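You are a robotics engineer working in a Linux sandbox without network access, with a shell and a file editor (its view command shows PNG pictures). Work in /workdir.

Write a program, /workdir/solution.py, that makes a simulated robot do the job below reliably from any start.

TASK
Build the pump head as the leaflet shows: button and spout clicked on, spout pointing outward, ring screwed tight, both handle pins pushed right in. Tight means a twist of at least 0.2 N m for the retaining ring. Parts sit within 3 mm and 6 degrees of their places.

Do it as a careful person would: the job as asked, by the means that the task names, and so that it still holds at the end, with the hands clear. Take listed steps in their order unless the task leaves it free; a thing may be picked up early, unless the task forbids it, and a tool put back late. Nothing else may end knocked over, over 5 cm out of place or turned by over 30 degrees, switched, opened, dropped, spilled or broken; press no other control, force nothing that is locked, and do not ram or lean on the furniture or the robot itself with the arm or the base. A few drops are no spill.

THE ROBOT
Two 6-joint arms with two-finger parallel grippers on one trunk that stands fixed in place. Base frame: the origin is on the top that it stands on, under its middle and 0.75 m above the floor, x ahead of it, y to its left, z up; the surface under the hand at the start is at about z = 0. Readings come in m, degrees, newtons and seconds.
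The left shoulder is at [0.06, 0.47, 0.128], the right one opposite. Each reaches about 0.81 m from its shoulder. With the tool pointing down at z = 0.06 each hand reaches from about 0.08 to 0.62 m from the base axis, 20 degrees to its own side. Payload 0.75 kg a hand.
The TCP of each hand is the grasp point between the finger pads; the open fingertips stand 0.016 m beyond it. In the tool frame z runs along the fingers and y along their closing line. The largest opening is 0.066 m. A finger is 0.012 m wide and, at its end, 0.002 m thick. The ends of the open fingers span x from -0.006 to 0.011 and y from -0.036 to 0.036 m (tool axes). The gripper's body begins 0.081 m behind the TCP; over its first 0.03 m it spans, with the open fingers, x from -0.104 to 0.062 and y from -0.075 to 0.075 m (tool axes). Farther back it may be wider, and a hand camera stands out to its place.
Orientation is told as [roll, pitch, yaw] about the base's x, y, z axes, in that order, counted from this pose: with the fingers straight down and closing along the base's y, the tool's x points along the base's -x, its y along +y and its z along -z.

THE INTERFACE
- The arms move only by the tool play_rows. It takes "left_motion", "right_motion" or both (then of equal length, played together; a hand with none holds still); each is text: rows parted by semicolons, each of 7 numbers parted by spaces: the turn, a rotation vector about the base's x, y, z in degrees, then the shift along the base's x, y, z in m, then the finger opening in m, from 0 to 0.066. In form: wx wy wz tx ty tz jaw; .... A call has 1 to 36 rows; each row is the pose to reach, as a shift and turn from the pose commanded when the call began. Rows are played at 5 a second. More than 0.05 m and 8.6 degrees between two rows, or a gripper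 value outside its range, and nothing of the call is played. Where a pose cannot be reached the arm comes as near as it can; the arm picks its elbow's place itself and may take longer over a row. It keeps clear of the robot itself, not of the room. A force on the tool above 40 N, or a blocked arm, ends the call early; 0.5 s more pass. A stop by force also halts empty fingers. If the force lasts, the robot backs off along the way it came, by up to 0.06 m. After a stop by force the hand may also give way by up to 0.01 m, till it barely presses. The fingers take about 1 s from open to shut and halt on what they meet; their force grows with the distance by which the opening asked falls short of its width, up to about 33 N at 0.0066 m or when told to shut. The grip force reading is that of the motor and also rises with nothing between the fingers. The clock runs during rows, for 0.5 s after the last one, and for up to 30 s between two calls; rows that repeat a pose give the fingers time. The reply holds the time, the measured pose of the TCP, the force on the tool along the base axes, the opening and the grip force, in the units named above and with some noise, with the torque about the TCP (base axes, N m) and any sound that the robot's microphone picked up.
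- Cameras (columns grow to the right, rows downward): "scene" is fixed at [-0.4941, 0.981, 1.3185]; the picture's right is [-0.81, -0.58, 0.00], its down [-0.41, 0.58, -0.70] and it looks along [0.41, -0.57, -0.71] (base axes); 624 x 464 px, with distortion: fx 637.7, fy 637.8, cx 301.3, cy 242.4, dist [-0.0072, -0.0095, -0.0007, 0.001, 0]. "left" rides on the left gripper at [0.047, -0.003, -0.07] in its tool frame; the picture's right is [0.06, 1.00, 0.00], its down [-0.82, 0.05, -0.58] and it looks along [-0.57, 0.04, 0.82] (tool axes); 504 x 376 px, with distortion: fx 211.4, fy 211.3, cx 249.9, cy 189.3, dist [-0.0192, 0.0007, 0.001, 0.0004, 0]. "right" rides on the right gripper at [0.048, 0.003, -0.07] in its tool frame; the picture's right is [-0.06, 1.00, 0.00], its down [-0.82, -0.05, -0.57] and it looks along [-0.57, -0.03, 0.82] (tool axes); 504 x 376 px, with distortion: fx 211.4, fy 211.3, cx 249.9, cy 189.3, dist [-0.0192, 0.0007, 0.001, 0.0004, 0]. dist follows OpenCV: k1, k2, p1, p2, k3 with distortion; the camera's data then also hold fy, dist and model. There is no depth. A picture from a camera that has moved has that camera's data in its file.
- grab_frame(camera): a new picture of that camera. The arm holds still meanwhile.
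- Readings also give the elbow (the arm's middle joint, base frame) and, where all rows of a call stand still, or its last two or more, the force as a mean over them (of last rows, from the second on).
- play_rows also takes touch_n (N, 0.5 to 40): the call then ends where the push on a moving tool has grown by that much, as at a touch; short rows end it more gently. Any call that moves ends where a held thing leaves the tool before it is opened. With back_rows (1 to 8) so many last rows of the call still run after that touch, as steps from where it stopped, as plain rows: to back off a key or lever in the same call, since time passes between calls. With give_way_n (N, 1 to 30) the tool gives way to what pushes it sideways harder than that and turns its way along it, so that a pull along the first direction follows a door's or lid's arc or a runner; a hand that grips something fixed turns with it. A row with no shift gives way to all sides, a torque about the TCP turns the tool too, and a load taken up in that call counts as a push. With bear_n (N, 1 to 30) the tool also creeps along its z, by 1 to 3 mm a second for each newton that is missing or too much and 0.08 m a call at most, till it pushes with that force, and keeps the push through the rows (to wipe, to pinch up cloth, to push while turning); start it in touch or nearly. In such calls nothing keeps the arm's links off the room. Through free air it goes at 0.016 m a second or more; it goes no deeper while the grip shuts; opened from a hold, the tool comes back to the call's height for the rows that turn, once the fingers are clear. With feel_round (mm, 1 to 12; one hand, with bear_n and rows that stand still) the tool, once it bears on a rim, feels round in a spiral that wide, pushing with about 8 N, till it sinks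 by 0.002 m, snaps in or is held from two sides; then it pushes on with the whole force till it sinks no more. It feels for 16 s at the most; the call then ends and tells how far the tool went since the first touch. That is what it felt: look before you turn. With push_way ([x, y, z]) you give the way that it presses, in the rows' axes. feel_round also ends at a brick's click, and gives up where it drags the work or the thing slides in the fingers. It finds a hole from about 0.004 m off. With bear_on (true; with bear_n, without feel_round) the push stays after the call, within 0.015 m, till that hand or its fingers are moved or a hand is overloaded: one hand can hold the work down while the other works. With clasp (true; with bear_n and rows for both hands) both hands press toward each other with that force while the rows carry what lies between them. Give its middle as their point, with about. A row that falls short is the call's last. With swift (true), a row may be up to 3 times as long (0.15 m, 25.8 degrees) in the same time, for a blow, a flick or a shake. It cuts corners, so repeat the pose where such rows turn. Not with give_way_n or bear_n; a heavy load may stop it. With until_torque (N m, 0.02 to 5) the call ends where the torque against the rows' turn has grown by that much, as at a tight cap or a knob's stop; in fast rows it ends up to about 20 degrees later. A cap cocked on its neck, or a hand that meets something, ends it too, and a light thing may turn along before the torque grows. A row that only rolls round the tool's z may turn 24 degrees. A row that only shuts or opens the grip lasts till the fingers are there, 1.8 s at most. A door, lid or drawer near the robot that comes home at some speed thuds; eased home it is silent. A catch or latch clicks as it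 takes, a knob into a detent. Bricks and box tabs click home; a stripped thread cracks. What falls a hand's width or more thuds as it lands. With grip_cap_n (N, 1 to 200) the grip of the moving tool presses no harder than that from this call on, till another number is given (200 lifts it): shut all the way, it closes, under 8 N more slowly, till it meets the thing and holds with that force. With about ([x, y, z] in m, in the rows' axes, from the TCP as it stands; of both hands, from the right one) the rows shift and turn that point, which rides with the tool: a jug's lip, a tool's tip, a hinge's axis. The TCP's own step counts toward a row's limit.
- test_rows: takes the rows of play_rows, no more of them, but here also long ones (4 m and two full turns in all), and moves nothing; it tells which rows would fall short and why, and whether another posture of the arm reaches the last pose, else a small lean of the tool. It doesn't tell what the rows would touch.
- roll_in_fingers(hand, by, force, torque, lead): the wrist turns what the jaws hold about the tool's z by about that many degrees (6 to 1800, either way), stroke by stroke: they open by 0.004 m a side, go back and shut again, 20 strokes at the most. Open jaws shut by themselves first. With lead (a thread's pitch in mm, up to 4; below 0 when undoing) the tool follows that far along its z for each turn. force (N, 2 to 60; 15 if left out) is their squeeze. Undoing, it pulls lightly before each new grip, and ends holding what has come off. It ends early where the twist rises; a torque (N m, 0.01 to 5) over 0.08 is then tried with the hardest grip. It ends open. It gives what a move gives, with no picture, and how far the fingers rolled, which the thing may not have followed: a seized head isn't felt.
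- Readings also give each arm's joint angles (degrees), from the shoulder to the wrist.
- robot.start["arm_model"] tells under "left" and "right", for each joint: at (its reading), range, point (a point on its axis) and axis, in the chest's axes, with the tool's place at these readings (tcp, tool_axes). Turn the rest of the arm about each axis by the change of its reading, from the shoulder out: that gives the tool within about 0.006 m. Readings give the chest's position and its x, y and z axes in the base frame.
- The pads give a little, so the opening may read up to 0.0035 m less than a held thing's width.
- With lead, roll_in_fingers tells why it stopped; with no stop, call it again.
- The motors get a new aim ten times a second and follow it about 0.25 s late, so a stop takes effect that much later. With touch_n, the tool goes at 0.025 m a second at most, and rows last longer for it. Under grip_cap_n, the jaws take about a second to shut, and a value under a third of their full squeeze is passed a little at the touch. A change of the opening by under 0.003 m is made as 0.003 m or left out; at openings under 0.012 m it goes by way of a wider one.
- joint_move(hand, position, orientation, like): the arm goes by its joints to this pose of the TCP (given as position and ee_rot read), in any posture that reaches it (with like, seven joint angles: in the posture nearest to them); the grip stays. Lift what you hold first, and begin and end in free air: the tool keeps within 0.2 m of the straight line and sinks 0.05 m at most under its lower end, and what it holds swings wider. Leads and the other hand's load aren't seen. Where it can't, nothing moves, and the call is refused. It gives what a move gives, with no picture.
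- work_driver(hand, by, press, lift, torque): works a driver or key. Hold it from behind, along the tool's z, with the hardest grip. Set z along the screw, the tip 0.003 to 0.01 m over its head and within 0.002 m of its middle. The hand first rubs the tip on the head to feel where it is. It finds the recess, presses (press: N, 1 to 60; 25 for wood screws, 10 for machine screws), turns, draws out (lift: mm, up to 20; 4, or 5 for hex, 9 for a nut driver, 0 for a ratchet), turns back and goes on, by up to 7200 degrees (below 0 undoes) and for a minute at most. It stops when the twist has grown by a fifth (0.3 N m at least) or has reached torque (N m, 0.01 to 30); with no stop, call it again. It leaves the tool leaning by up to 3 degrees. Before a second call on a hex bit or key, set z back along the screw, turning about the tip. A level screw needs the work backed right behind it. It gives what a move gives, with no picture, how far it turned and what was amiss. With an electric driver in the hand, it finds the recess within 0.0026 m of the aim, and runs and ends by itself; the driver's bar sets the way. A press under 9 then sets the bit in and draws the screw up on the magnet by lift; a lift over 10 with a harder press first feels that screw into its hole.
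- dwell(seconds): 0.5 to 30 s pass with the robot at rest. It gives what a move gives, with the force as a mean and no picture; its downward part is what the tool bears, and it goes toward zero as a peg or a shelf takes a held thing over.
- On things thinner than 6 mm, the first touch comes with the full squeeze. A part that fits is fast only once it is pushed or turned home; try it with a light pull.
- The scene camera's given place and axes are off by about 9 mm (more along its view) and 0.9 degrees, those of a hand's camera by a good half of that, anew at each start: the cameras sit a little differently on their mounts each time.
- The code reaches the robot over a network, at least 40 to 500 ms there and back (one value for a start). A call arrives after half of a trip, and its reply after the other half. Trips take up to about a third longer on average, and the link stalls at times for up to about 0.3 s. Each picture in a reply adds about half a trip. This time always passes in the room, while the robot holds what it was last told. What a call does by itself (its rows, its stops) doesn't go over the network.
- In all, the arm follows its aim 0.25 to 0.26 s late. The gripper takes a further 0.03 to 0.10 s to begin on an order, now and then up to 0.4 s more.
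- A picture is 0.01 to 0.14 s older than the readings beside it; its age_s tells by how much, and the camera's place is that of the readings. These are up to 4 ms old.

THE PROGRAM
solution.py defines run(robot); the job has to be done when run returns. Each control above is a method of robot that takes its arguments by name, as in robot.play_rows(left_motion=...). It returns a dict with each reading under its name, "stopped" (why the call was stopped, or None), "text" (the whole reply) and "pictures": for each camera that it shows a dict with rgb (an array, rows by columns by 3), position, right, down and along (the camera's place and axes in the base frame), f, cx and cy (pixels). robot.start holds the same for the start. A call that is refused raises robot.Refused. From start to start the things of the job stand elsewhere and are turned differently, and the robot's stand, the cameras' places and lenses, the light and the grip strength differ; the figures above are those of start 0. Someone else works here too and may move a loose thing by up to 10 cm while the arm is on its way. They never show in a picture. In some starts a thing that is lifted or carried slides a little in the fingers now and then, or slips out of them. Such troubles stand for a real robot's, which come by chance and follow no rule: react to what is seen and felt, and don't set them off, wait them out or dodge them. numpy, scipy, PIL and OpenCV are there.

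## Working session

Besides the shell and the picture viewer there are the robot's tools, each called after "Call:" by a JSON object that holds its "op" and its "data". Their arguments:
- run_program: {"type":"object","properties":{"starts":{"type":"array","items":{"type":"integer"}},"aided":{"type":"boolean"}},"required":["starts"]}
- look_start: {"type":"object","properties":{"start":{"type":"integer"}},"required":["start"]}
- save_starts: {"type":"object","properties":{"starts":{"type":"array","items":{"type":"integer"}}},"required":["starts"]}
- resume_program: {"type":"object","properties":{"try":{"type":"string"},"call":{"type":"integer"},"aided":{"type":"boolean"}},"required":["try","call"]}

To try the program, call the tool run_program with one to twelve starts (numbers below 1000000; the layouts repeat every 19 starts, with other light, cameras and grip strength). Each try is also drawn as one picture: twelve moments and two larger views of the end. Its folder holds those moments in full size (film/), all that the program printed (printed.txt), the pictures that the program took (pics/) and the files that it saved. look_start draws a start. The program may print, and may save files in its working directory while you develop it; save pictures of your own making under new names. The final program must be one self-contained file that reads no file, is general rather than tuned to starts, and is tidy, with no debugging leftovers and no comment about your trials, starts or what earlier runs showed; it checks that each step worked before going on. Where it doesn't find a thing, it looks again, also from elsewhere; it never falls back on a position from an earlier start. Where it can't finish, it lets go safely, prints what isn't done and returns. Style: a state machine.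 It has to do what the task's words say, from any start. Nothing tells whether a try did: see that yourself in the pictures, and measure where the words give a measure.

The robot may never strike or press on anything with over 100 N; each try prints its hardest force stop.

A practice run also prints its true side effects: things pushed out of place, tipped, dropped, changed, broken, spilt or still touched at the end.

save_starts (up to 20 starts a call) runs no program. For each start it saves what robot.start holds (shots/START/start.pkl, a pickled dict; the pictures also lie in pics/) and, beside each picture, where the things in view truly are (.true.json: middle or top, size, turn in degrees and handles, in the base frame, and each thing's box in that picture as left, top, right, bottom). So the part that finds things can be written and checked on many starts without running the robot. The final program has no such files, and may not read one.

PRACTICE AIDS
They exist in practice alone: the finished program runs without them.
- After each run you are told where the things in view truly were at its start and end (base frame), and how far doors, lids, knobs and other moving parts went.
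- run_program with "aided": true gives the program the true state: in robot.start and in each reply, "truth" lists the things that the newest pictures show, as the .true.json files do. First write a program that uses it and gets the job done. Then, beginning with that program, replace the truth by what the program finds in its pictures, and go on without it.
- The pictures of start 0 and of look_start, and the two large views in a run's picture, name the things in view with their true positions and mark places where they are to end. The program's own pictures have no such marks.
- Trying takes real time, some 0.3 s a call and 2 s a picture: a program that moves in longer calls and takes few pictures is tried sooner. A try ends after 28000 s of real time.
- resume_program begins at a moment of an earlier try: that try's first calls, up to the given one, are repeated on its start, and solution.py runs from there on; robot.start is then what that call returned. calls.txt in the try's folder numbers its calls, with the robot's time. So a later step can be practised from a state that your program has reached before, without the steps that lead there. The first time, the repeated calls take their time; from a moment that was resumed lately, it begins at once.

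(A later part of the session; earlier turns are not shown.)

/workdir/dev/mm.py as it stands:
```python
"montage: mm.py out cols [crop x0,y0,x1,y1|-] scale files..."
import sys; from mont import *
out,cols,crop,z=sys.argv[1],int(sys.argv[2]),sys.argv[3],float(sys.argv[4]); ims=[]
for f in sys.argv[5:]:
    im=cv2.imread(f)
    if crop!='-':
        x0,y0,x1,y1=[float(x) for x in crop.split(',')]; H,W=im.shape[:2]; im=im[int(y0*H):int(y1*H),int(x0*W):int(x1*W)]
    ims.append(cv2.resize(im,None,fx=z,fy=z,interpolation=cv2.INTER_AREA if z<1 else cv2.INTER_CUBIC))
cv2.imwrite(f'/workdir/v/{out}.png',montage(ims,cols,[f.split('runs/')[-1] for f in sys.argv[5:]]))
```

View /workdir/v/a.png

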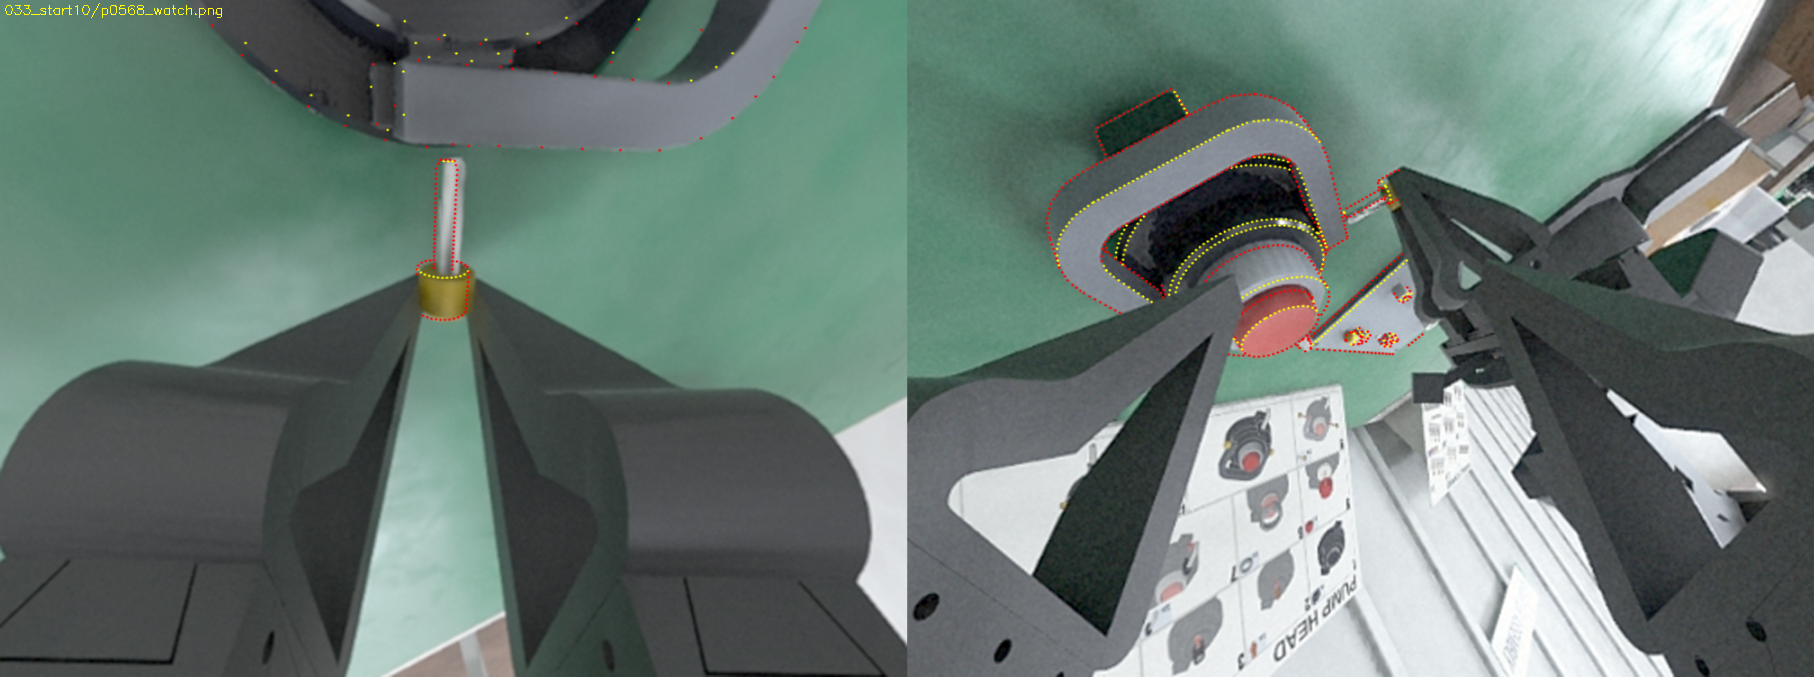

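```bash
cd /workdir; sed -n '13,200p' runs/033_start0/log.txt | grep -v "^== .*\(choose\|arrange\)" | cut -c1-190 | head -130
```

```text
== 48 t 102.4 fetch ['valve']
    fit valve sc 0.61 paint 0.95 at [270. 198.  22.] yaw 0 true (263 200 25 y-98 t0)
    fit valve sc 0.59 paint 0.95 at [270. 198.  22.] yaw 0 true (263 200 25 y-98 t0)
    fit tray sc 0.64 paint 0.95 at [285. 234.  14.] yaw 0 true 
    take left valve w 8.3 z [-0. -0. -1.] held [-1.37  0.01 -0.5  -0.05  0.46  0.03]
== 58 t None fetch ['valve']
== 58 t None insert ['valve']
    fit housing sc 0.42 paint 0.91 at [310.  53.  27.] yaw 29 true (306 55 27 y120 t0)
    fit housing sc 0.44 paint 0.70 at [311.  52.  27.] yaw 29 true (306 55 27 y120 t0)
    watch [ 0.21  0.63 77.58  0.6   0.17  0.09] sc [0.41 0.43 0.47 0.25] F [ 1.8 -3.2  1.1] true (306 56 111 y-97 t1) | (306 55 27 y120 t0)
    watch [ 0.15 -0.48 20.85  0.45  0.46 -0.28] sc [0.43 0.44 0.59 0.37] F [-0.2 -1.1 -1.4] true (306 55 54 y-97 t1) | (306 55 27 y120 t0)
    watch [-0.36  0.95 14.31  0.77  0.52 -0.13] sc [0.43 0.42 0.6  0.32] F [-2.8  4.9 -2.9] true (305 56 48 y-97 t2) | (306 55 27 y120 t0)
    watch [-0.31 -0.38 15.51  1.09  0.48  1.29] sc [0.42 0.43 0.57 0.41] F [ 0.9  0.1 -1.2] true (306 55 49 y-93 t2) | (306 55 27 y120 t0)
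    watch [ 1.07 -1.31  3.11 -3.04 -3.33  0.3 ] sc [0.43 0.42 0.5  0.25] F [ 0.1 -0.9  0. ] true (305 55 36 y-94 t3) | (307 55 27 y120 t0)
== 88 t 190.0 check ['valve']
    fit housing sc 0.44 paint 0.83 at [310.  53.  27.] yaw 29 true (307 55 27 y120 t0)
    measure valve off [ 0.09 -0.21 -0.08 -0.86 -0.94  0.02] sc 0.71 paint 0.84 true (306 55 31 y-87 t0) | (307 55 27 y120 t0)
== 90 t None fetch ['spring']
    fit spring sc 0.67 paint 0.99 at [103. -20.  17.] yaw -1 true (101 -21 17 y37 t0)
    fit spring sc 0.64 paint 0.99 at [103. -20.  17.] yaw -8 true (101 -21 17 y37 t0)
    take left spring w 22.8 z [-0.33 -0.07 -0.94] held [-0.56  0.02  0.66  0.12 -0.19  0.09]
== 102 t None fetch ['spring']
== 102 t None insert ['spring']
    fit housing sc 0.39 paint 0.80 at [311.  53.  28.] yaw 28 true (307 55 27 y120 t0)
    fit housing sc 0.47 paint 0.56 at [312.  51.  27.] yaw 28 true (307 55 27 y120 t0)
    watch [ 1.1   0.21 71.85 -0.13  0.76  0.39] sc [0.38 0.46 0.28 0.21] F [-0.3  1.5 -1.2] true (306 55 109 y-125 t0) | (307 55 27 y120 t0)
    watch [-1.43  0.33 17.09 -1.2   0.87 -0.21] sc [0.39 0.47 0.41 0.41] F [-0.5 -0.4 -0.6] true (308 54 54 y-125 t1) | (307 55 27 y120 t0)
    watch [ 0.07 -0.06 12.08 -0.43  0.3   0.49] sc [0.4  0.47 0.39 0.42] F [-1.3  1.  -1.8] true (306 55 49 y-125 t2) | (307 55 27 y120 t0)
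    watch [ 3.34  1.23  3.26  1.35 -5.81 -0.72] sc [0.4  0.46 0.33 0.21] F [ 2.2 -6.4  0.5] true (307 54 39 y-126 t2) | (307 54 27 y120 t0)
== 124 t 254.9 check ['spring']
    fit housing sc 0.41 paint 0.75 at [311.  53.  28.] yaw 29 true (307 54 27 y120 t0)
    measure spring off [ 0.61  0.81 -0.24  0.9  -0.43 -0.09] sc 0.65 paint 0.86 true (306 53 37 y-126 t0) | (307 54 27 y120 t0)
== 126 t None fetch ['bellows']
    fit bellows sc 0.78 paint 0.96 at [ 160. -341.   23.] yaw -2 true (163 -340 23 y129 t0)
    fit bellows sc 0.76 paint 0.98 at [ 160. -341.   23.] yaw -2 true (163 -340 23 y129 t0)
    take right bellows w 10.2 z [-0.18 -0.29 -0.94] held [-0.16  0.    0.78  0.04  0.31  0.03]
== 140 t None fetch ['bellows']
== 140 t None insert ['bellows']
    fit housing sc 0.49 paint 0.60 at [312.  51.  27.] yaw 29 true (307 54 27 y120 t0)
    fit housing sc 0.42 paint 0.61 at [312.  52.  27.] yaw 29 true (307 54 27 y120 t0)
    watch [-1.23 -1.09 77.19  1.03  1.29  0.11] sc [0.52 0.4  0.64 0.26] F [2.1 3.3 1.5] true (307 56 118 y-5 t0) | (307 54 27 y120 t0)
    watch [-0.57 -0.29 40.9  -0.45 -0.49  0.28] sc [0.51 0.39 0.64 0.7 ] F [-3.3 -6.5 -4. ] true (307 55 84 y-5 t1) | (307 54 27 y120 t0)
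    watch [-0.27 -0.13 36.58 -0.22  0.12 -0.02] sc [0.52 0.39 0.61 0.75] F [-2.3 -4.  -3.3] true (307 54 79 y-4 t0) | (307 54 27 y120 t0)
    watch [ 0.29 -0.09 29.07 -0.25 -0.45 -1.77] sc [0.48 0.39 0.63 0.7 ] F [-1.6 -2.9 -1.5] true (307 54 72 y-4 t0) | (307 54 27 y120 t0)
    watch [ 0.67  0.02 13.83  0.27 -0.96 -1.01] sc [0.51 0.38 0.68 0.68] F [4.8 8.9 0.2] true (306 54 57 y-2 t0) | (307 54 27 y120 t0)
    watch [-0.06  0.09  2.06  0.49  0.01  0.07] sc [0.36 0.38 0.7  0.64] F [-1.6 -2.2 -3.1] true (306 55 44 y-1 t1) | (307 55 27 y120 t0)
== 170 t 335.6 check ['bellows']
    fit housing sc 0.39 paint 0.59 at [311.  51.  28.] yaw 28 true (307 55 27 y120 t0)
    measure bellows off [ 0.19 -0.46  0.45 -0.15 -0.42 -0.13] sc 0.68 paint 0.95 true (306 55 43 y-1 t0) | (307 55 27 y120 t0)
== 172 t None fetch ['button']
    fit button sc 0.52 paint 0.81 at [  66. -188.    9.] yaw -1 true (65 -188 9 y158 t0)
    fit button sc 0.54 paint 0.84 at [  66. -189.    8.] yaw 0 true (65 -188 9 y158 t0)
    take right button w 39.3 z [-0.32  0.06 -0.94] held [-0.23  0.12  0.04  0.25 -0.51  0.23]
== 187 t None fetch ['button']
== 187 t None insert ['button']
    fit housing sc 0.45 paint 0.82 at [311.  50.  34.] yaw 29 true (307 55 27 y120 t0)
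    fit housing sc 0.41 paint 0.72 at [311.  54.  33.] yaw 29 true (307 55 27 y120 t0)
    watch [ 0.02  0.03 33.12 -0.73 -3.8  -0.57] sc [0.47 0.41 0.52 0.41] F [ 0.4  1.4 -1.1] true (308 54 100 y19 t0) | (307 55 27 y120 t0)
    watch [ 0.11  0.5  16.45  0.08 -0.34  0.17] sc [0.48 0.4  0.49 0.38] F [ 0.7  1.9 -1.9] true (308 54 83 y19 t4) | (307 55 27 y120 t0)
    watch [-0.18  0.11 11.34 -0.8  -2.35 -0.33] sc [0.48 0.41 0.53 0.33] F [0.9 4.6 0.2] true (307 55 78 y19 t4) | (307 55 27 y120 t0)
    watch [-0.52 -0.17 10.63 -1.34  0.3  -5.44] sc [0.46 0.39 0.5  0.34] F [-0.8 -5.7 -2.2] true (307 55 77 y14 t6) | (307 55 27 y120 t0)
    watch [ 0.08 -0.11 11.07 -0.75 -0.59 -3.26] sc [0.46 0.39 0.56 0.33] F [ 1.5  1.3 -2.2] true (307 54 78 y16 t6) | (307 55 27 y120 t0)
    watch [-0.3  -0.24  4.01 -0.87  0.15 -0.15] sc [0.45 0.42 0.52 0.32] F [2.4 7.  1.2] true (307 55 71 y19 t7) | (307 55 27 y120 t0)
    press_home True F [-0.3 -3.4 -1.6]
== 220 t 421.5 check ['button']
    fit housing sc 0.41 paint 0.71 at [311.  51.  34.] yaw 29 true (308 55 27 y120 t0)
    measure button off [-0.26  0.07  0.21  0.24 -1.75 -0.29] sc 0.53 paint 0.91 true (308 55 67 y18 t0) | (308 55 27 y120 t0)
== 222 t None fetch ['ring']
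    fit ring sc 0.82 paint 0.95 at [ 264. -354.    9.] yaw 0 true (267 -351 10 y32 t0)
    fit ring sc 0.76 paint 0.95 at [ 265. -354.    9.] yaw -2 true (267 -351 10 y32 t0)
    take right ring w 59.7 z [-0.15 -0.08 -0.98] held [ 0.43  0.08  0.48  0.17 -0.8  -0.06]
== 235 t None fetch ['ring']
== 235 t None insert ['ring']
    fit housing sc 0.41 paint 0.72 at [312.  51.  39.] yaw 29 true (308 55 27 y120 t0)
    fit housing sc 0.43 paint 0.75 at [312.  54.  38.] yaw 29 true (308 55 27 y120 t0)
    watch [ 0.07  0.85 43.33  0.24  0.63 -0.98] sc [0.4  0.43 0.58 0.51] F [1.1 1.5 0.5] true (308 54 105 y-148 t1) | (308 55 27 y120 t0)
    watch [ 0.39 -0.64 17.76  0.07  0.08 -0.11] sc [0.4  0.43 0.6  0.6 ] F [3.  7.  1.5] true (307 55 80 y-147 t1) | (308 55 27 y120 t0)
    watch [-0.23 -0.12 12.53 -0.47  0.35  0.83] sc [0.45 0.43 0.6  0.58] F [-2.2 -5.  -3.7] true (308 55 75 y-146 t1) | (308 55 27 y120 t0)
    watch [ 0.15 -0.04 -0.8   0.06 -0.49  0.69] sc [0.52 0.38 0.62 0.62] F [-1.9 -4.1 -2.9] true (307 54 62 y-147 t0) | (307 54 27 y120 t0)
== 260 t 496.8 check ['ring']
    fit housing sc 0.43 paint 0.82 at [311.  50.  39.] yaw 28 true (307 54 27 y120 t0)
    measure ring off [-0.07  0.18 -0.65  0.78 -0.02 -0.26] sc 0.64 paint 0.93 true (307 54 62 y-147 t0) | (307 54 27 y120 t0)
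== 262 t None screw ['screw']
    fit housing sc 0.45 paint 0.76 at [312.  52.  38.] yaw 29 true (307 54 27 y120 t0)
    screw_stroke False [0.   0.   0.   0.05 0.02 0.05 0.05 0.02 0.07 0.09 0.02 0.07]
    fit housing sc 0.35 paint 0.70 at [313.  54.  38.] yaw 28 true (308 56 27 y119 t0)
== 300 t None screw ['screw']
    fit housing sc 0.36 paint 0.78 at [313.  54.  38.] yaw 28 true (308 56 27 y119 t0)
    screw_stroke False [0.   0.   0.08 0.01 0.03 0.09 0.02 0.06 0.03 0.29 0.33 0.29]
    fit housing sc 0.35 paint 0.70 at [313.  56.  38.] yaw -28 true (308 58 27 y62 t0)
== 330 t None screw ['screw']
    fit housing sc 0.35 paint 0.78 at [313.  56.  38.] yaw -28 true (308 58 27 y62 t0)
    screw_stroke True [0.   0.   0.29 0.36 0.32 0.32 0.3  0.35 0.34]
    fit housing sc 0.34 paint 0.72 at [314.  59.  38.] yaw 131 true (309 61 27 y-138 t0)
    fit housing sc 0.39 paint 0.91 at [312.  59.  38.] yaw 131 true (309 61 27 y-138 t0)
    fit housing sc 0.38 paint 0.92 at [312.  59.  38.] yaw 131 true (309 61 27 y-138 t0)
    take left housing w 59.7 z [-0.    0.01 -1.  ] held [-0.39  0.01  0.22 -0.06 -0.06 -0.02]
    fit housing sc 0.44 paint 0.82 at [271.  -2.  39.] yaw -150 true (268 0 27 y-59 t0)
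== 373 t None fetch ['spout']
    fit spout sc 0.49 paint 0.77 at [290. 348.  12.] yaw -111 true (282 349 12 y70 t90)
    fit spout sc 0.46 paint 0.78 at [290. 348.  12.] yaw -111 true (282 349 12 y70 t90)
    fit tray sc 0.40 paint 0.87 at [285. 233.  14.] yaw 0 true 
    take left spout w 8.6 z [-0.07  0.09 -0.99] held [ 0.74 -0.01 -0.07  0.1   0.34  0.24]
== 384 t None fetch ['spout']
    fit spout sc 0.49 paint 0.70 at [391. 102.  90.] yaw 7 true (387 111 87 y114 t53)
    fit spout sc 0.50 paint 0.72 at [392. 103.  90.] yaw 7 true (387 111 87 y114 t53)
    take right spout w 16.5 z [ 0.03  0.79 -0.61] held [ 0.71  0.03  0.44 -0.18  0.34  0.16]
== 402 t None fetch ['spout']
== 402 t None insert ['spout']
    fit housing sc 0.52 paint 0.88 at [270.  -4.  38.] yaw -150 true (268 0 27 y-59 t0)
    fit housing sc 0.44 paint 0.65 at [272.  -1.  38.] yaw -149 true (268 0 27 y-59 t0)
    watch [-2.46 -1.26 75.04 -0.13 -0.5   1.5 ] sc [0.51 0.43 0.44 0.45] F [-0.2  0.2 -0.5] true (197 -42 110 y-58 t0) | (268 0 27 y-59 t0)
    watch [ 0.29 -1.33 19.    0.02 -1.25 -0.09] sc [0.49 0.44 0.36 0.44] F [ 0.4  3.2 -0.2] true (195 -42 54 y-59 t1) | (268 0 27 y-59 t0)
    watch [-0.01  0.59 13.95  0.34 -0.94 -0.01] sc [0.46 0.42 0.37 0.38] F [ 0.9 -0.4 -1.2] true (196 -44 48 y-59 t2) | (268 0 27 y-59 t0)
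    watch [-0.98  0.08 14.16  0.24  1.14 -1.  ] sc [0.46 0.43 0.38 0.32] F [-0.4 -0.4 -1.4] true (196 -43 49 y-59 t2) | (268 0 27 y-59 t0)
    watch [ 0.76 -0.32 14.31 -0.34 -0.82  0.55] sc [0.45 0.43 0.39 0.39] F [-2.  -4.7 -3.2] true (195 -44 49 y-58 t2) | (268 0 27 y-59 t0)
    watch [-0.06  0.35 13.35  0.14 -0.07 -0.71] sc [0.46 0.42 0.38 0.39] F [1.1 3.6 0.6] true (196 -44 48 y-58 t2) | (268 0 27 y-59 t0)
    watch [ 0.83  0.03  5.02  0.11 -1.76  0.96] sc [0.42 0.43 0.36 0.43] F [ 0.4  2.1 -1.3] true (196 -43 39 y-58 t2) | (268 0 27 y-59 t0)
    press_home True F [1.2 4.2 2.3]
== 449 t 876.7 check ['spout']
    fit housing sc 0.42 paint 0.65 at [271.  -4.  38.] yaw -150 true (268 1 27 y-60 t0)
    measure spout off [ 0.35  1.33  1.03  1.58 -1.5   0.22] sc 0.42 paint 0.77 true (196 -42 37 y-58 t0) | (268 1 27 y-60 t0)
== 451 t None fetch ['handle']
    fit handle sc 0.65 paint 0.92 at [ 315. -140.    8.] yaw -69 true (314 -136 8 y21 t0)
    fit handle sc 0.60 paint 0.91 at [ 315. -140.    8.] yaw -69 true (314 -136 8 y21 t0)
    take right handle w 11.2 z [-0.17 -0.06 -0.98] held [-0.04  0.06  0.71  0.2  -0.79  0.14]
== 464 t None fetch ['handle']
== 464 t None insert ['handle']
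    fit housing sc 0.43 paint 0.83 at [254. -12.  38.] yaw -149 true (268 1 27 y-60 t0)
    fit housing sc 0.39 paint 0.70 at [254. -11.  38.] yaw -149 true (268 1 27 y-60 t0)
```

```bash
cd /workdir; sed -n '13,400p' runs/033_start0/log.txt | grep -v "^== .*\(choose\|arrange\)" | cut -c1-200 | sed -n '131,215p'
```

```text
    watch [ 1.38  1.02 63.25  1.46 -0.04 -0.53] sc [0.4  0.39 0.4  0.33] F [3.6 6.7 0.7] true (301 19 96 y-60 t1) | (268 1 27 y-60 t0)
    watch [-0.76 -0.37 22.12  0.   -0.08  0.15] sc [0.33 0.43 0.42 0.49] F [ 3.3  6.5 -0.8] true (301 20 56 y-59 t2) | (268 1 27 y-60 t0)
    watch [ 0.35  0.02 18.61 -0.37 -0.27  0.22] sc [0.31 0.43 0.42 0.53] F [-2.1 -2.5 -1.1] true (300 19 53 y-60 t2) | (268 1 27 y-60 t0)
    watch [ 0.01  0.28 14.64 -2.07 -1.39  0.76] sc [0.42 0.4  0.44 0.55] F [-0.6 -0.3 -0.2] true (301 19 48 y-60 t4) | (268 1 27 y-60 t0)
    watch [-1.01 -0.3   6.83 -0.28  0.67 -0.86] sc [0.36 0.4  0.48 0.57] F [-2.8 -6.3 -2.2] true (302 20 42 y-61 t1) | (268 1 27 y-60 t0)
    watch [-0.14 -0.55  1.58 -0.47 -0.29 -0.25] sc [0.37 0.37 0.46 0.62] F [ 1.8  4.2 -0.1] true (301 20 36 y-60 t1) | (268 1 27 y-60 t0)
== 493 t 950.2 check ['handle']
    fit housing sc 0.37 paint 0.72 at [254. -12.  37.] yaw -150 true (268 0 27 y-60 t0)
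    measure handle off [ 0.73  0.1   0.    0.37 -0.24 -0.02] sc 0.52 paint 0.92 true (297 16 36 y-60 t0) | (268 0 27 y-60 t0)
== 495 t None fetch ['pin']
    fit pin sc 0.48 paint 0.88 at [324. 245.  15.] yaw -1 true (316 246 16 y93 t91) (316 171 16 y93 t91)
    fit pin sc 0.48 paint 0.86 at [323. 245.  16.] yaw -1 true (316 246 16 y93 t91) (316 171 16 y93 t91)
    fit tray sc 0.53 paint 0.98 at [286. 233.  14.] yaw 0 true 
    take left pin w 11.6 z [ 0.01  0.05 -1.  ] held [-1.32  0.04 -0.42 -0.   -2.12 -0.06]
== 510 t None fetch ['pin']
== 510 t None insert ['pin']
    fit housing sc 0.33 paint 0.65 at [255. -12.  38.] yaw -146 true (268 0 27 y-60 t0)
    fit housing sc 0.39 paint 0.85 at [255. -14.  38.] yaw -150 true (268 0 27 y-60 t0)
    watch [-1.47 54.85 33.54  1.19  2.73  0.45] sc [0.35 0.4  0.39 0.42] F [ 1.1 -2.5  0.4] true (229 71 89 y124 t86) (316 171 16 y93 t91) | (268 0 27 y-60 t0)
    watch [-0.39 -0.2  31.15  0.42 -0.37  0.09] sc [0.3  0.4  0.56 0.29] F [ 1.5 -3.9  0.3] true (230 69 35 y117 t84) (316 171 16 y93 t91) | (268 0 27 y-60 t0)
    watch [-0.37  0.56 25.84  0.5   0.04  1.63] sc [0.34 0.39 0.47 0.4 ] F [-0.6  0.1 -1. ] true (232 65 36 y133 t84) (316 171 16 y93 t91) | (268 0 27 y-60 t0)
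    watch [-0.79  0.53 27.55  0.73 -0.36  5.13] sc [0.3  0.38 0.48 0.34] F [-1.2  1.7 -0.4] true (231 66 35 y157 t84) (316 171 16 y93 t91) | (268 0 27 y-60 t0)
    watch [ 0.45 -0.96 26.16 -1.83 -0.43 11.67] sc [0.29 0.4  0.55 0.31] F [-0.5  0.7  0. ] true (231 64 35 y179 t84) (316 171 16 y93 t91) | (268 0 27 y-60 t0)
insert: the left arm is far from its goal
== 539 t None recover ['pin']
== 543 t 1040.3 fetch ['pin']
== 543 t 1040.3 insert ['pin']
    fit housing sc 0.35 paint 0.77 at [255. -11.  38.] yaw -139 true (268 0 27 y-60 t0)
    fit housing sc 0.29 paint 0.85 at [254. -19.  38.] yaw -143 true (268 0 27 y-60 t0)
    watch [-7.86 57.45 29.89  1.85 -9.5   0.65] sc [0.36 0.29 0.42 0.31] F [-0.2  1.8 -1.7] true (228 71 92 y118 t85) (316 171 16 y93 t91) | (268 0 27 y-60 t0)
    watch [ 4.91  1.54 30.31  0.1   5.06  0.38] sc [0.29 0.33 0.43 0.17] F [ 1.2 -4.2 -0.1] true (219 65 36 y125 t83) (316 171 16 y93 t91) | (268 0 27 y-60 t0)
    watch [ 1.6  -0.65 26.36 -1.3   3.21  0.07] sc [0.33 0.34 0.5  0.12] F [-0.9  0.1 -1. ] true (226 66 35 y117 t83) (316 171 16 y93 t91) | (268 0 27 y-60 t0)
    watch [-0.03  0.01 26.62 -0.69 -0.26 -5.44] sc [0.32 0.32 0.55 0.  ] F [ 1.  -0.9 -0.8] true (229 68 35 y73 t84) (316 171 16 y93 t91) | (268 0 27 y-60 t0)
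    watch [ 0.01 -0.9  20.23 -1.07  0.32 -0.32] sc [0.3  0.37 0.58 0.2 ] F [-0.4 -0.2 -1.4] true (231 62 35 y112 t85) (316 171 16 y93 t91) | (268 0 27 y-60 t0)
    watch [-0.24 -0.36 17.87 -0.67  0.54 -0.12] sc [0.29 0.38 0.56 0.22] F [ 1.2 -1.6  1.1] true (235 57 35 y113 t86) (316 171 16 y93 t91) | (270 -3 27 y-60 t0)
    watch [-0.05  0.19 27.18  0.52 -0.27 -3.67] sc [0.3  0.39 0.53 0.02] F [-0.9  2.7 -3. ] true (230 65 35 y68 t87) (316 171 16 y93 t91) | (270 -3 27 y-60 t0)
    watch [ 0.56 -0.71 21.3  -2.3   0.43 -0.07] sc [0.33 0.38 0.59 0.14] F [-1.3  2.2 -1.5] true (233 60 36 y114 t86) (316 171 16 y93 t91) | (270 -3 27 y-60 t0)
    watch [ 0.66  0.19 13.3  -0.11 -0.7  -0.01] sc [0.27 0.38 0.57 0.33] F [-0.5  2.9 -1.8] true (237 53 37 y105 t88) (316 171 16 y93 t91) | (270 -3 27 y-60 t0)
    watch [-0.42 -0.3   6.95  0.06 -0.98 -0.01] sc [0.26 0.37 0.38 0.25] F [ 0.8 -3.  -0.5] true (241 49 36 y109 t88) (316 171 16 y93 t91) | (270 -3 27 y-60 t0)
== 594 t 1118.6 check ['pin']
    fit housing sc 0.38 paint 0.77 at [254. -12.  38.] yaw -150 true (270 -3 27 y-60 t0)
    measure pin off [-1.09 -1.1   2.81  0.49  0.63 -0.08] sc 0.46 paint 0.71 true (240 49 34 y-58 t96) (316 171 16 y93 t91) | (270 -3 27 y-60 t0)
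    fit housing sc 0.41 paint 0.81 at [252.  -6.  39.] yaw -150 true (270 -3 27 y-60 t0)
    fit housing sc 0.39 paint 0.83 at [252.  -5.  39.] yaw -151 true (270 -3 27 y-60 t0)
    take left housing w 59.4 z [-0. -0. -1.] held [-0.19  0.18  0.29 -0.55 -0.63 -0.52]
    fit housing sc 0.38 paint 0.67 at [289.  13.  39.] yaw 59 true (269 4 27 y151 t0)
== 616 t None fetch ['pin']
    fit pin sc 0.59 paint 0.92 at [322. 171.  15.] yaw -1 true (321 -26 34 y152 t97) (316 171 16 y93 t91)
    fit pin sc 0.54 paint 0.89 at [321. 172.  17.] yaw -1 true (321 -26 34 y152 t97) (316 171 16 y93 t91)
    fit tray sc 0.66 paint 0.98 at [285. 234.  14.] yaw 0 true 
    take left pin w 11.6 z [-0.  0. -1.] held [-1.05  0.02 -0.25  0.    3.14  0.02]
== 627 t None fetch ['pin']
== 627 t None insert ['pin']
    fit !! the housing is not where it was housing sc 0.00 paint 0.00 at [289.  13.  39.] yaw 59 true (269 4 27 y151 t0)
insert: the housing is not where it was
== 630 t None recover ['pin']
== 632 t 1190.5 search ['pin']
    locate housing lost False sc 0.21 at [250.   4.  37.] z [ 0. -0.  1.] true (269 4 27 y151 t0)
    fit housing sc 0.25 paint 0.54 at [250.   7.  36.] yaw -170 true (269 4 27 y151 t0)
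    fit housing sc 0.27 paint 0.64 at [252.  10.  36.] yaw 177 true (269 4 27 y151 t0)
    take right housing w 59.4 z [ 0.   -0.01 -1.  ] held [ 0.39 -0.03  0.26  0.15  0.35  0.04]
    fit housing sc 0.28 paint 0.47 at [287.  16.  36.] yaw 71 true (268 3 27 y33 t0)
== 665 t None fetch ['pin']
== 665 t None insert ['pin']
    fit !! the housing is not where it was housing sc 0.00 paint 0.00 at [287.  16.  36.] yaw 71 true (268 3 27 y33 t0)
insert: the housing is not where it was
== 672 t None recover ['pin']
== 674 t 1285.3 search ['pin']
    locate housing lost False sc 0.23 at [280. -21.  37.] z [-0. -0.  1.] true (268 3 27 y33 t0)
== 688 t None fetch ['pin']
== 688 t None insert ['pin']
    fit !! the housing is not where it was housing sc 0.00 paint 0.00 at [280. -21.  37.] yaw -45 true (268 3 27 y33 t0)
insert: the housing is not where it was
== 695 t None recover ['pin']
== 697 t 1344.1 search ['pin']
    locate housing lost True sc 0.00 at [280. -21.  37.] z [-0. -0.  1.] true (268 3 27 y33 t0)
search: the housing is nowhere to be seen
== 723 t 1403.4 recover ['pin']
== 725 t 1406.2 search ['pin']
    locate housing lost False sc 0.35 at [275. -22.  37.] z [ 0. -0.  1.] true (268 3 27 y33 t0)
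== 736 t None fetch ['pin']
== 736 t None insert ['pin']
    fit !! the housing is not where it was housing sc 0.00 paint 0.00 at [275. -22.  37.] yaw -57 true (268 3 27 y33 t0)
insert: the housing is not where it was
== 743 t None recover ['pin']
```

```bash
cd /workdir; sed -n '/fetch ..bellows/,$p' runs/033_start4/log.txt | grep -v "^== .*\(choose\|arrange\)" | cut -c1-200 | head -32; echo ------; sed -n '/fetch ..spout/,$p' runs/033_start2/log.txt | grep -v "^== .*\(choose\|arrange\|recover\)" | cut -c1-200 | head -75
```

```text
== 129 t None fetch ['bellows']
    fit bellows sc 0.67 paint 0.94 at [ 193. -280.   23.] yaw 3 true (189 -279 23 y105 t0)
    fit bellows sc 0.75 paint 0.96 at [ 193. -280.   24.] yaw 2 true (189 -279 23 y105 t0)
    take right bellows w 10.7 z [-0.08 -0.16 -0.99] held [ 0.35  0.12  0.16 -0.17 -0.08 -0.04]
== 142 t None fetch ['bellows']
== 142 t None insert ['bellows']
insert: the bellows is not where it was
== 145 t 299.4 recover ['bellows']
== 147 t 301.4 search ['bellows']
    locate bellows lost False sc 0.23 at [283. 146.  33.] z [0.   1.   0.06] true (251 1 77 y-18 t0)
== 161 t None fetch ['bellows']
    fit bellows sc 0.23 paint 0.96 at [291. 165.  32.] yaw 85 true (251 1 77 y-18 t0)
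    fit !! the bellows is not where it was bellows sc 0.13 paint 0.89 at [291. 165.  32.] yaw 90 true (251 1 77 y-18 t0)
    take !! the bellows is not where it was left bellows w 57.1 z [ 0.    0.04 -1.  ] held 
fetch: the bellows is not where it was
== 166 t None recover ['bellows']
== 168 t 358.2 search ['bellows']
    locate bellows lost False sc 0.21 at [360. 320.  31.] z [-0.01 -1.   -0.03] true (251 1 77 y-18 t0)
== 179 t None fetch ['bellows']
    fit bellows sc 0.30 paint 0.96 at [372. 322.  33.] yaw -38 true (251 1 77 y-18 t0)
    fit bellows sc 0.25 paint 0.96 at [373. 323.  34.] yaw -145 true (251 1 77 y-18 t0)
    fit tray sc 0.55 paint 0.98 at [335. 233.  15.] yaw 0 true 
    take !! the fingers closed to 0.0 mm on the bellows left bellows w 0.0 z [ 0.01 -0.03 -1.  ] held 
fetch: the fingers closed to 0.0 mm on the bellows
== 188 t 415.1 recover ['bellows']
== 193 t 422.6 fetch ['bellows']
    fit bellows sc 0.29 paint 0.95 at [374. 324.  34.] yaw -106 true (251 1 77 y-18 t0)
    fit bellows sc 0.24 paint 0.97 at [373. 325.  36.] yaw -90 true (251 1 77 y-18 t0)
    fit tray sc 0.54 paint 0.98 at [335. 233.  15.] yaw 0 true 
    take !! the fingers closed to 0.0 mm on the bellows left bellows w 0.0 z [-0.   -0.07 -1.  ] held 
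fetch: the fingers closed to 0.0 mm on the bellows
== 201 t 445.4 recover ['bellows']
------
== 343 t None fetch ['spout']
    fit spout sc 0.61 paint 0.65 at [316. 372.  10.] yaw -1 true (316 365 7 y-5 t90)
    fit spout sc 0.57 paint 0.66 at [315. 371.   8.] yaw -2 true (316 365 7 y-5 t90)
    fit tray sc 0.63 paint 0.97 at [330. 241.  14.] yaw 0 true 
    take !! the left arm was stopped: stopped in row 3 (left hand): the held thing left the tool; the commanded pose is now the measured one left spout w 0.0 z [ 0.03 -0.06 -1.  ] held 
fetch: the left arm was stopped: stopped in row 3 (left hand): the held thing left the tool; the commanded pose is now the measured one
== 356 t 622.4 fetch ['spout']
    fit spout sc 0.57 paint 0.63 at [318. 371.  10.] yaw -1 true (317 364 7 y-5 t90)
    fit spout sc 0.60 paint 0.61 at [318. 371.  10.] yaw -1 true (317 364 7 y-5 t90)
    fit tray sc 0.65 paint 0.98 at [330. 241.  14.] yaw 0 true 
    take !! the fingers closed to 0.0 mm on the spout left spout w 0.0 z [-0.14  0.04 -0.99] held 
fetch: the fingers closed to 0.0 mm on the spout
== 369 t 642.4 fetch ['spout']
    fit spout sc 0.58 paint 0.64 at [318. 372.  11.] yaw -2 true (318 365 7 y-6 t90)
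    fit spout sc 0.58 paint 0.65 at [318. 371.  10.] yaw -2 true (318 365 7 y-6 t90)
    fit tray sc 0.66 paint 0.97 at [329. 241.  14.] yaw 0 true 
    take !! the fingers closed to 0.0 mm on the spout left spout w 0.0 z [-0.14  0.05 -0.99] held 
fetch: the fingers closed to 0.0 mm on the spout
== 382 t 661.3 fetch ['spout']
    fit spout sc 0.61 paint 0.66 at [319. 372.  11.] yaw -1 true (318 364 7 y-5 t90)
    fit spout sc 0.59 paint 0.66 at [319. 371.  10.] yaw -1 true (318 364 7 y-5 t90)
    fit tray sc 0.66 paint 0.98 at [330. 241.  14.] yaw 0 true 
    take !! the fingers closed to 0.0 mm on the spout left spout w 0.0 z [-0.14  0.05 -0.99] held 
fetch: the fingers closed to 0.0 mm on the spout
== 394 t 678.3 fetch ['spout']
    fit spout sc 0.61 paint 0.63 at [320. 372.  11.] yaw -1 true (319 364 7 y-5 t90)
    fit spout sc 0.57 paint 0.62 at [319. 371.  10.] yaw -1 true (319 364 7 y-5 t90)
    fit tray sc 0.65 paint 0.98 at [330. 241.  14.] yaw 0 true 
    take !! the fingers closed to 0.0 mm on the spout left spout w 0.0 z [-0.14  0.04 -0.99] held 
fetch: the fingers closed to 0.0 mm on the spout
== 407 t 697.0 fetch ['spout']
    fit spout sc 0.59 paint 0.64 at [322. 373.  10.] yaw -4 true (321 366 7 y-9 t90)
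    fit spout sc 0.59 paint 0.64 at [322. 373.  10.] yaw -5 true (321 366 7 y-9 t90)
    fit tray sc 0.66 paint 0.97 at [330. 241.  14.] yaw 0 true 
    take !! the left arm was stopped: stopped in row 3 (left hand): the held thing left the tool; the commanded pose is now the measured one left spout w 0.0 z [-0.15  0.05 -0.99] held 
fetch: the left arm was stopped: stopped in row 3 (left hand): the held thing left the tool; the commanded pose is now the measured one
== 420 t 715.3 fetch ['spout']
    fit spout sc 0.61 paint 0.69 at [319. 370.   5.] yaw -7 true (321 366 7 y-6 t90)
    fit spout sc 0.61 paint 0.70 at [318. 370.   4.] yaw -8 true (321 366 7 y-6 t90)
    fit tray sc 0.64 paint 0.97 at [330. 241.  14.] yaw 0 true 
    take left spout w 9.9 z [-0.22  0.16 -0.96] held [-0.97 -0.01  1.04  0.13 -6.99 -1.17]
== 433 t None fetch ['spout']
    fit spout sc 0.48 paint 0.81 at [398. -96.  82.] yaw -1 true (392 -101 88 y95 t32)
    fit spout sc 0.45 paint 0.80 at [397. -96.  82.] yaw 0 true (392 -101 88 y95 t32)
    take right spout w 16.7 z [ 0.41  0.28 -0.87] held [-0.21 -0.02 -0.72  0.03 -2.76 -1.01]
== 448 t None fetch ['spout']
== 448 t None insert ['spout']
    fit housing sc 0.39 paint 0.65 at [272.  29.  38.] yaw -5 true (267 25 27 y79 t0)
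    fit housing sc 0.48 paint 0.52 at [269.  29.  38.] yaw -10 true (267 25 27 y79 t0)
    watch [-2.56  3.49 70.97  0.01 -0.2   2.  ] sc [0.38 0.49 0.26 0.14] F [2.1 6.1 1.2] true (353 13 113 y82 t2) | (267 25 27 y79 t0)
    watch [-0.94  0.47 18.96 -0.09  1.06  0.83] sc [0.34 0.48 0.3  0.22] F [-2.6 -5.6 -2. ] true (354 9 62 y80 t1) | (267 25 27 y79 t0)
    watch [  6.54  -0.33  15.52   0.16 -12.43   0.25] sc [0.29 0.49 0.39 0.28] F [-0.8  0.  -0.5] true (355 8 57 y80 t2) | (267 25 27 y79 t0)
insert: the right arm is far from its goal
== 473 t 802.9 fetch ['spout']
== 473 t 802.9 insert ['spout']
    fit !! the housing is not where it was housing sc 0.42 paint 0.30 at [272.  29.  38.] yaw -10 true (267 25 27 y79 t0)
insert: the housing is not where it was
== 480 t 815.8 search ['spout']
    locate housing lost False sc 0.36 at [268.  30.  37.] z [-0. -0.  1.] true (267 25 27 y79 t0)
    fit housing sc 0.37 paint 0.91 at [269.  30.  38.] yaw 166 true (267 25 27 y79 t0)
    fit housing sc 0.40 paint 0.88 at [268.  30.  39.] yaw 172 true (267 25 27 y79 t0)
    take left housing w 59.8 z [ 0.02  0.   -1.  ] held [ 1.22 -0.13 -0.34  0.02 -0.11  0.3 ]
    fit housing sc 0.40 paint 0.83 at [270.  -1.  39.] yaw -113 true (268 -4 27 y147 t0)
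== 514 t None fetch ['spout']
== 514 t None insert ['spout']
    fit housing sc 0.29 paint 0.46 at [271.  -3.  38.] yaw -110 true (268 -4 27 y147 t0)
    fit housing sc 0.35 paint 0.72 at [273.   2.  38.] yaw -112 true (268 -4 27 y147 t0)
    watch [ 2.15 -3.47 74.37 -0.61 -6.85 -3.1 ] sc [0.35 0.35 0.28 0.13] F [0.8 0.9 0. ] true (232 -84 111 y-25 t10) | (268 -4 27 y147 t0)
    watch [-1.84  1.19 20.07 -0.01  0.2   0.93] sc [0.27 0.34 0.22 0.2 ] F [ 1.4  1.9 -1.8] true (236 -85 54 y-22 t17) | (268 -4 27 y147 t0)
    watch [-0.6   4.8  14.2   0.25 -0.29  3.82] sc [0.23 0.35 0.22 0.21] F [2.  4.9 1.8] true (235 -86 48 y-23 t17) | (268 -4 27 y147 t0)
    watch [ 0.3   2.48 14.71 -0.06 -0.21  2.48] sc [0.25 0.36 0.21 0.15] F [ 0.9  0.9 -0.8] true (229 -84 48 y-26 t17) | (268 -4 27 y147 t0)
    watch [-0.25  0.86 13.47 -0.06  0.05  0.56] sc [0.26 0.36 0.2  0.14] F [ 0.4 -1.1 -1.2] true (226 -82 47 y-29 t17) | (268 -4 27 y147 t0)
    watch [ 0.43  2.45 13.94 -0.55 -0.46  2.31] sc [0.25 0.37 0.22 0.13] F [ 0.3 -1.2 -0.5] true (225 -82 48 y-30 t17) | (268 -4 27 y147 t0)
    watch [-1.18  6.34  5.42  0.26  0.51  3.86] sc [0.23 0.4  0.22 0.24] F [0.4 2.9 2.5] true (222 -80 40 y-32 t17) | (268 -4 27 y147 t0)
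    press_home False F [-1.2 -2.9  0.4]
```

```bash
cd /workdir; python3 dev/mm.py a 1 0,0.05,1,0.7 0.8 runs/033_start10/p0168_watch.png runs/033_start10/p0419_watch.png runs/033_start10/p0487_watch.png
```

```text
(no output)
```

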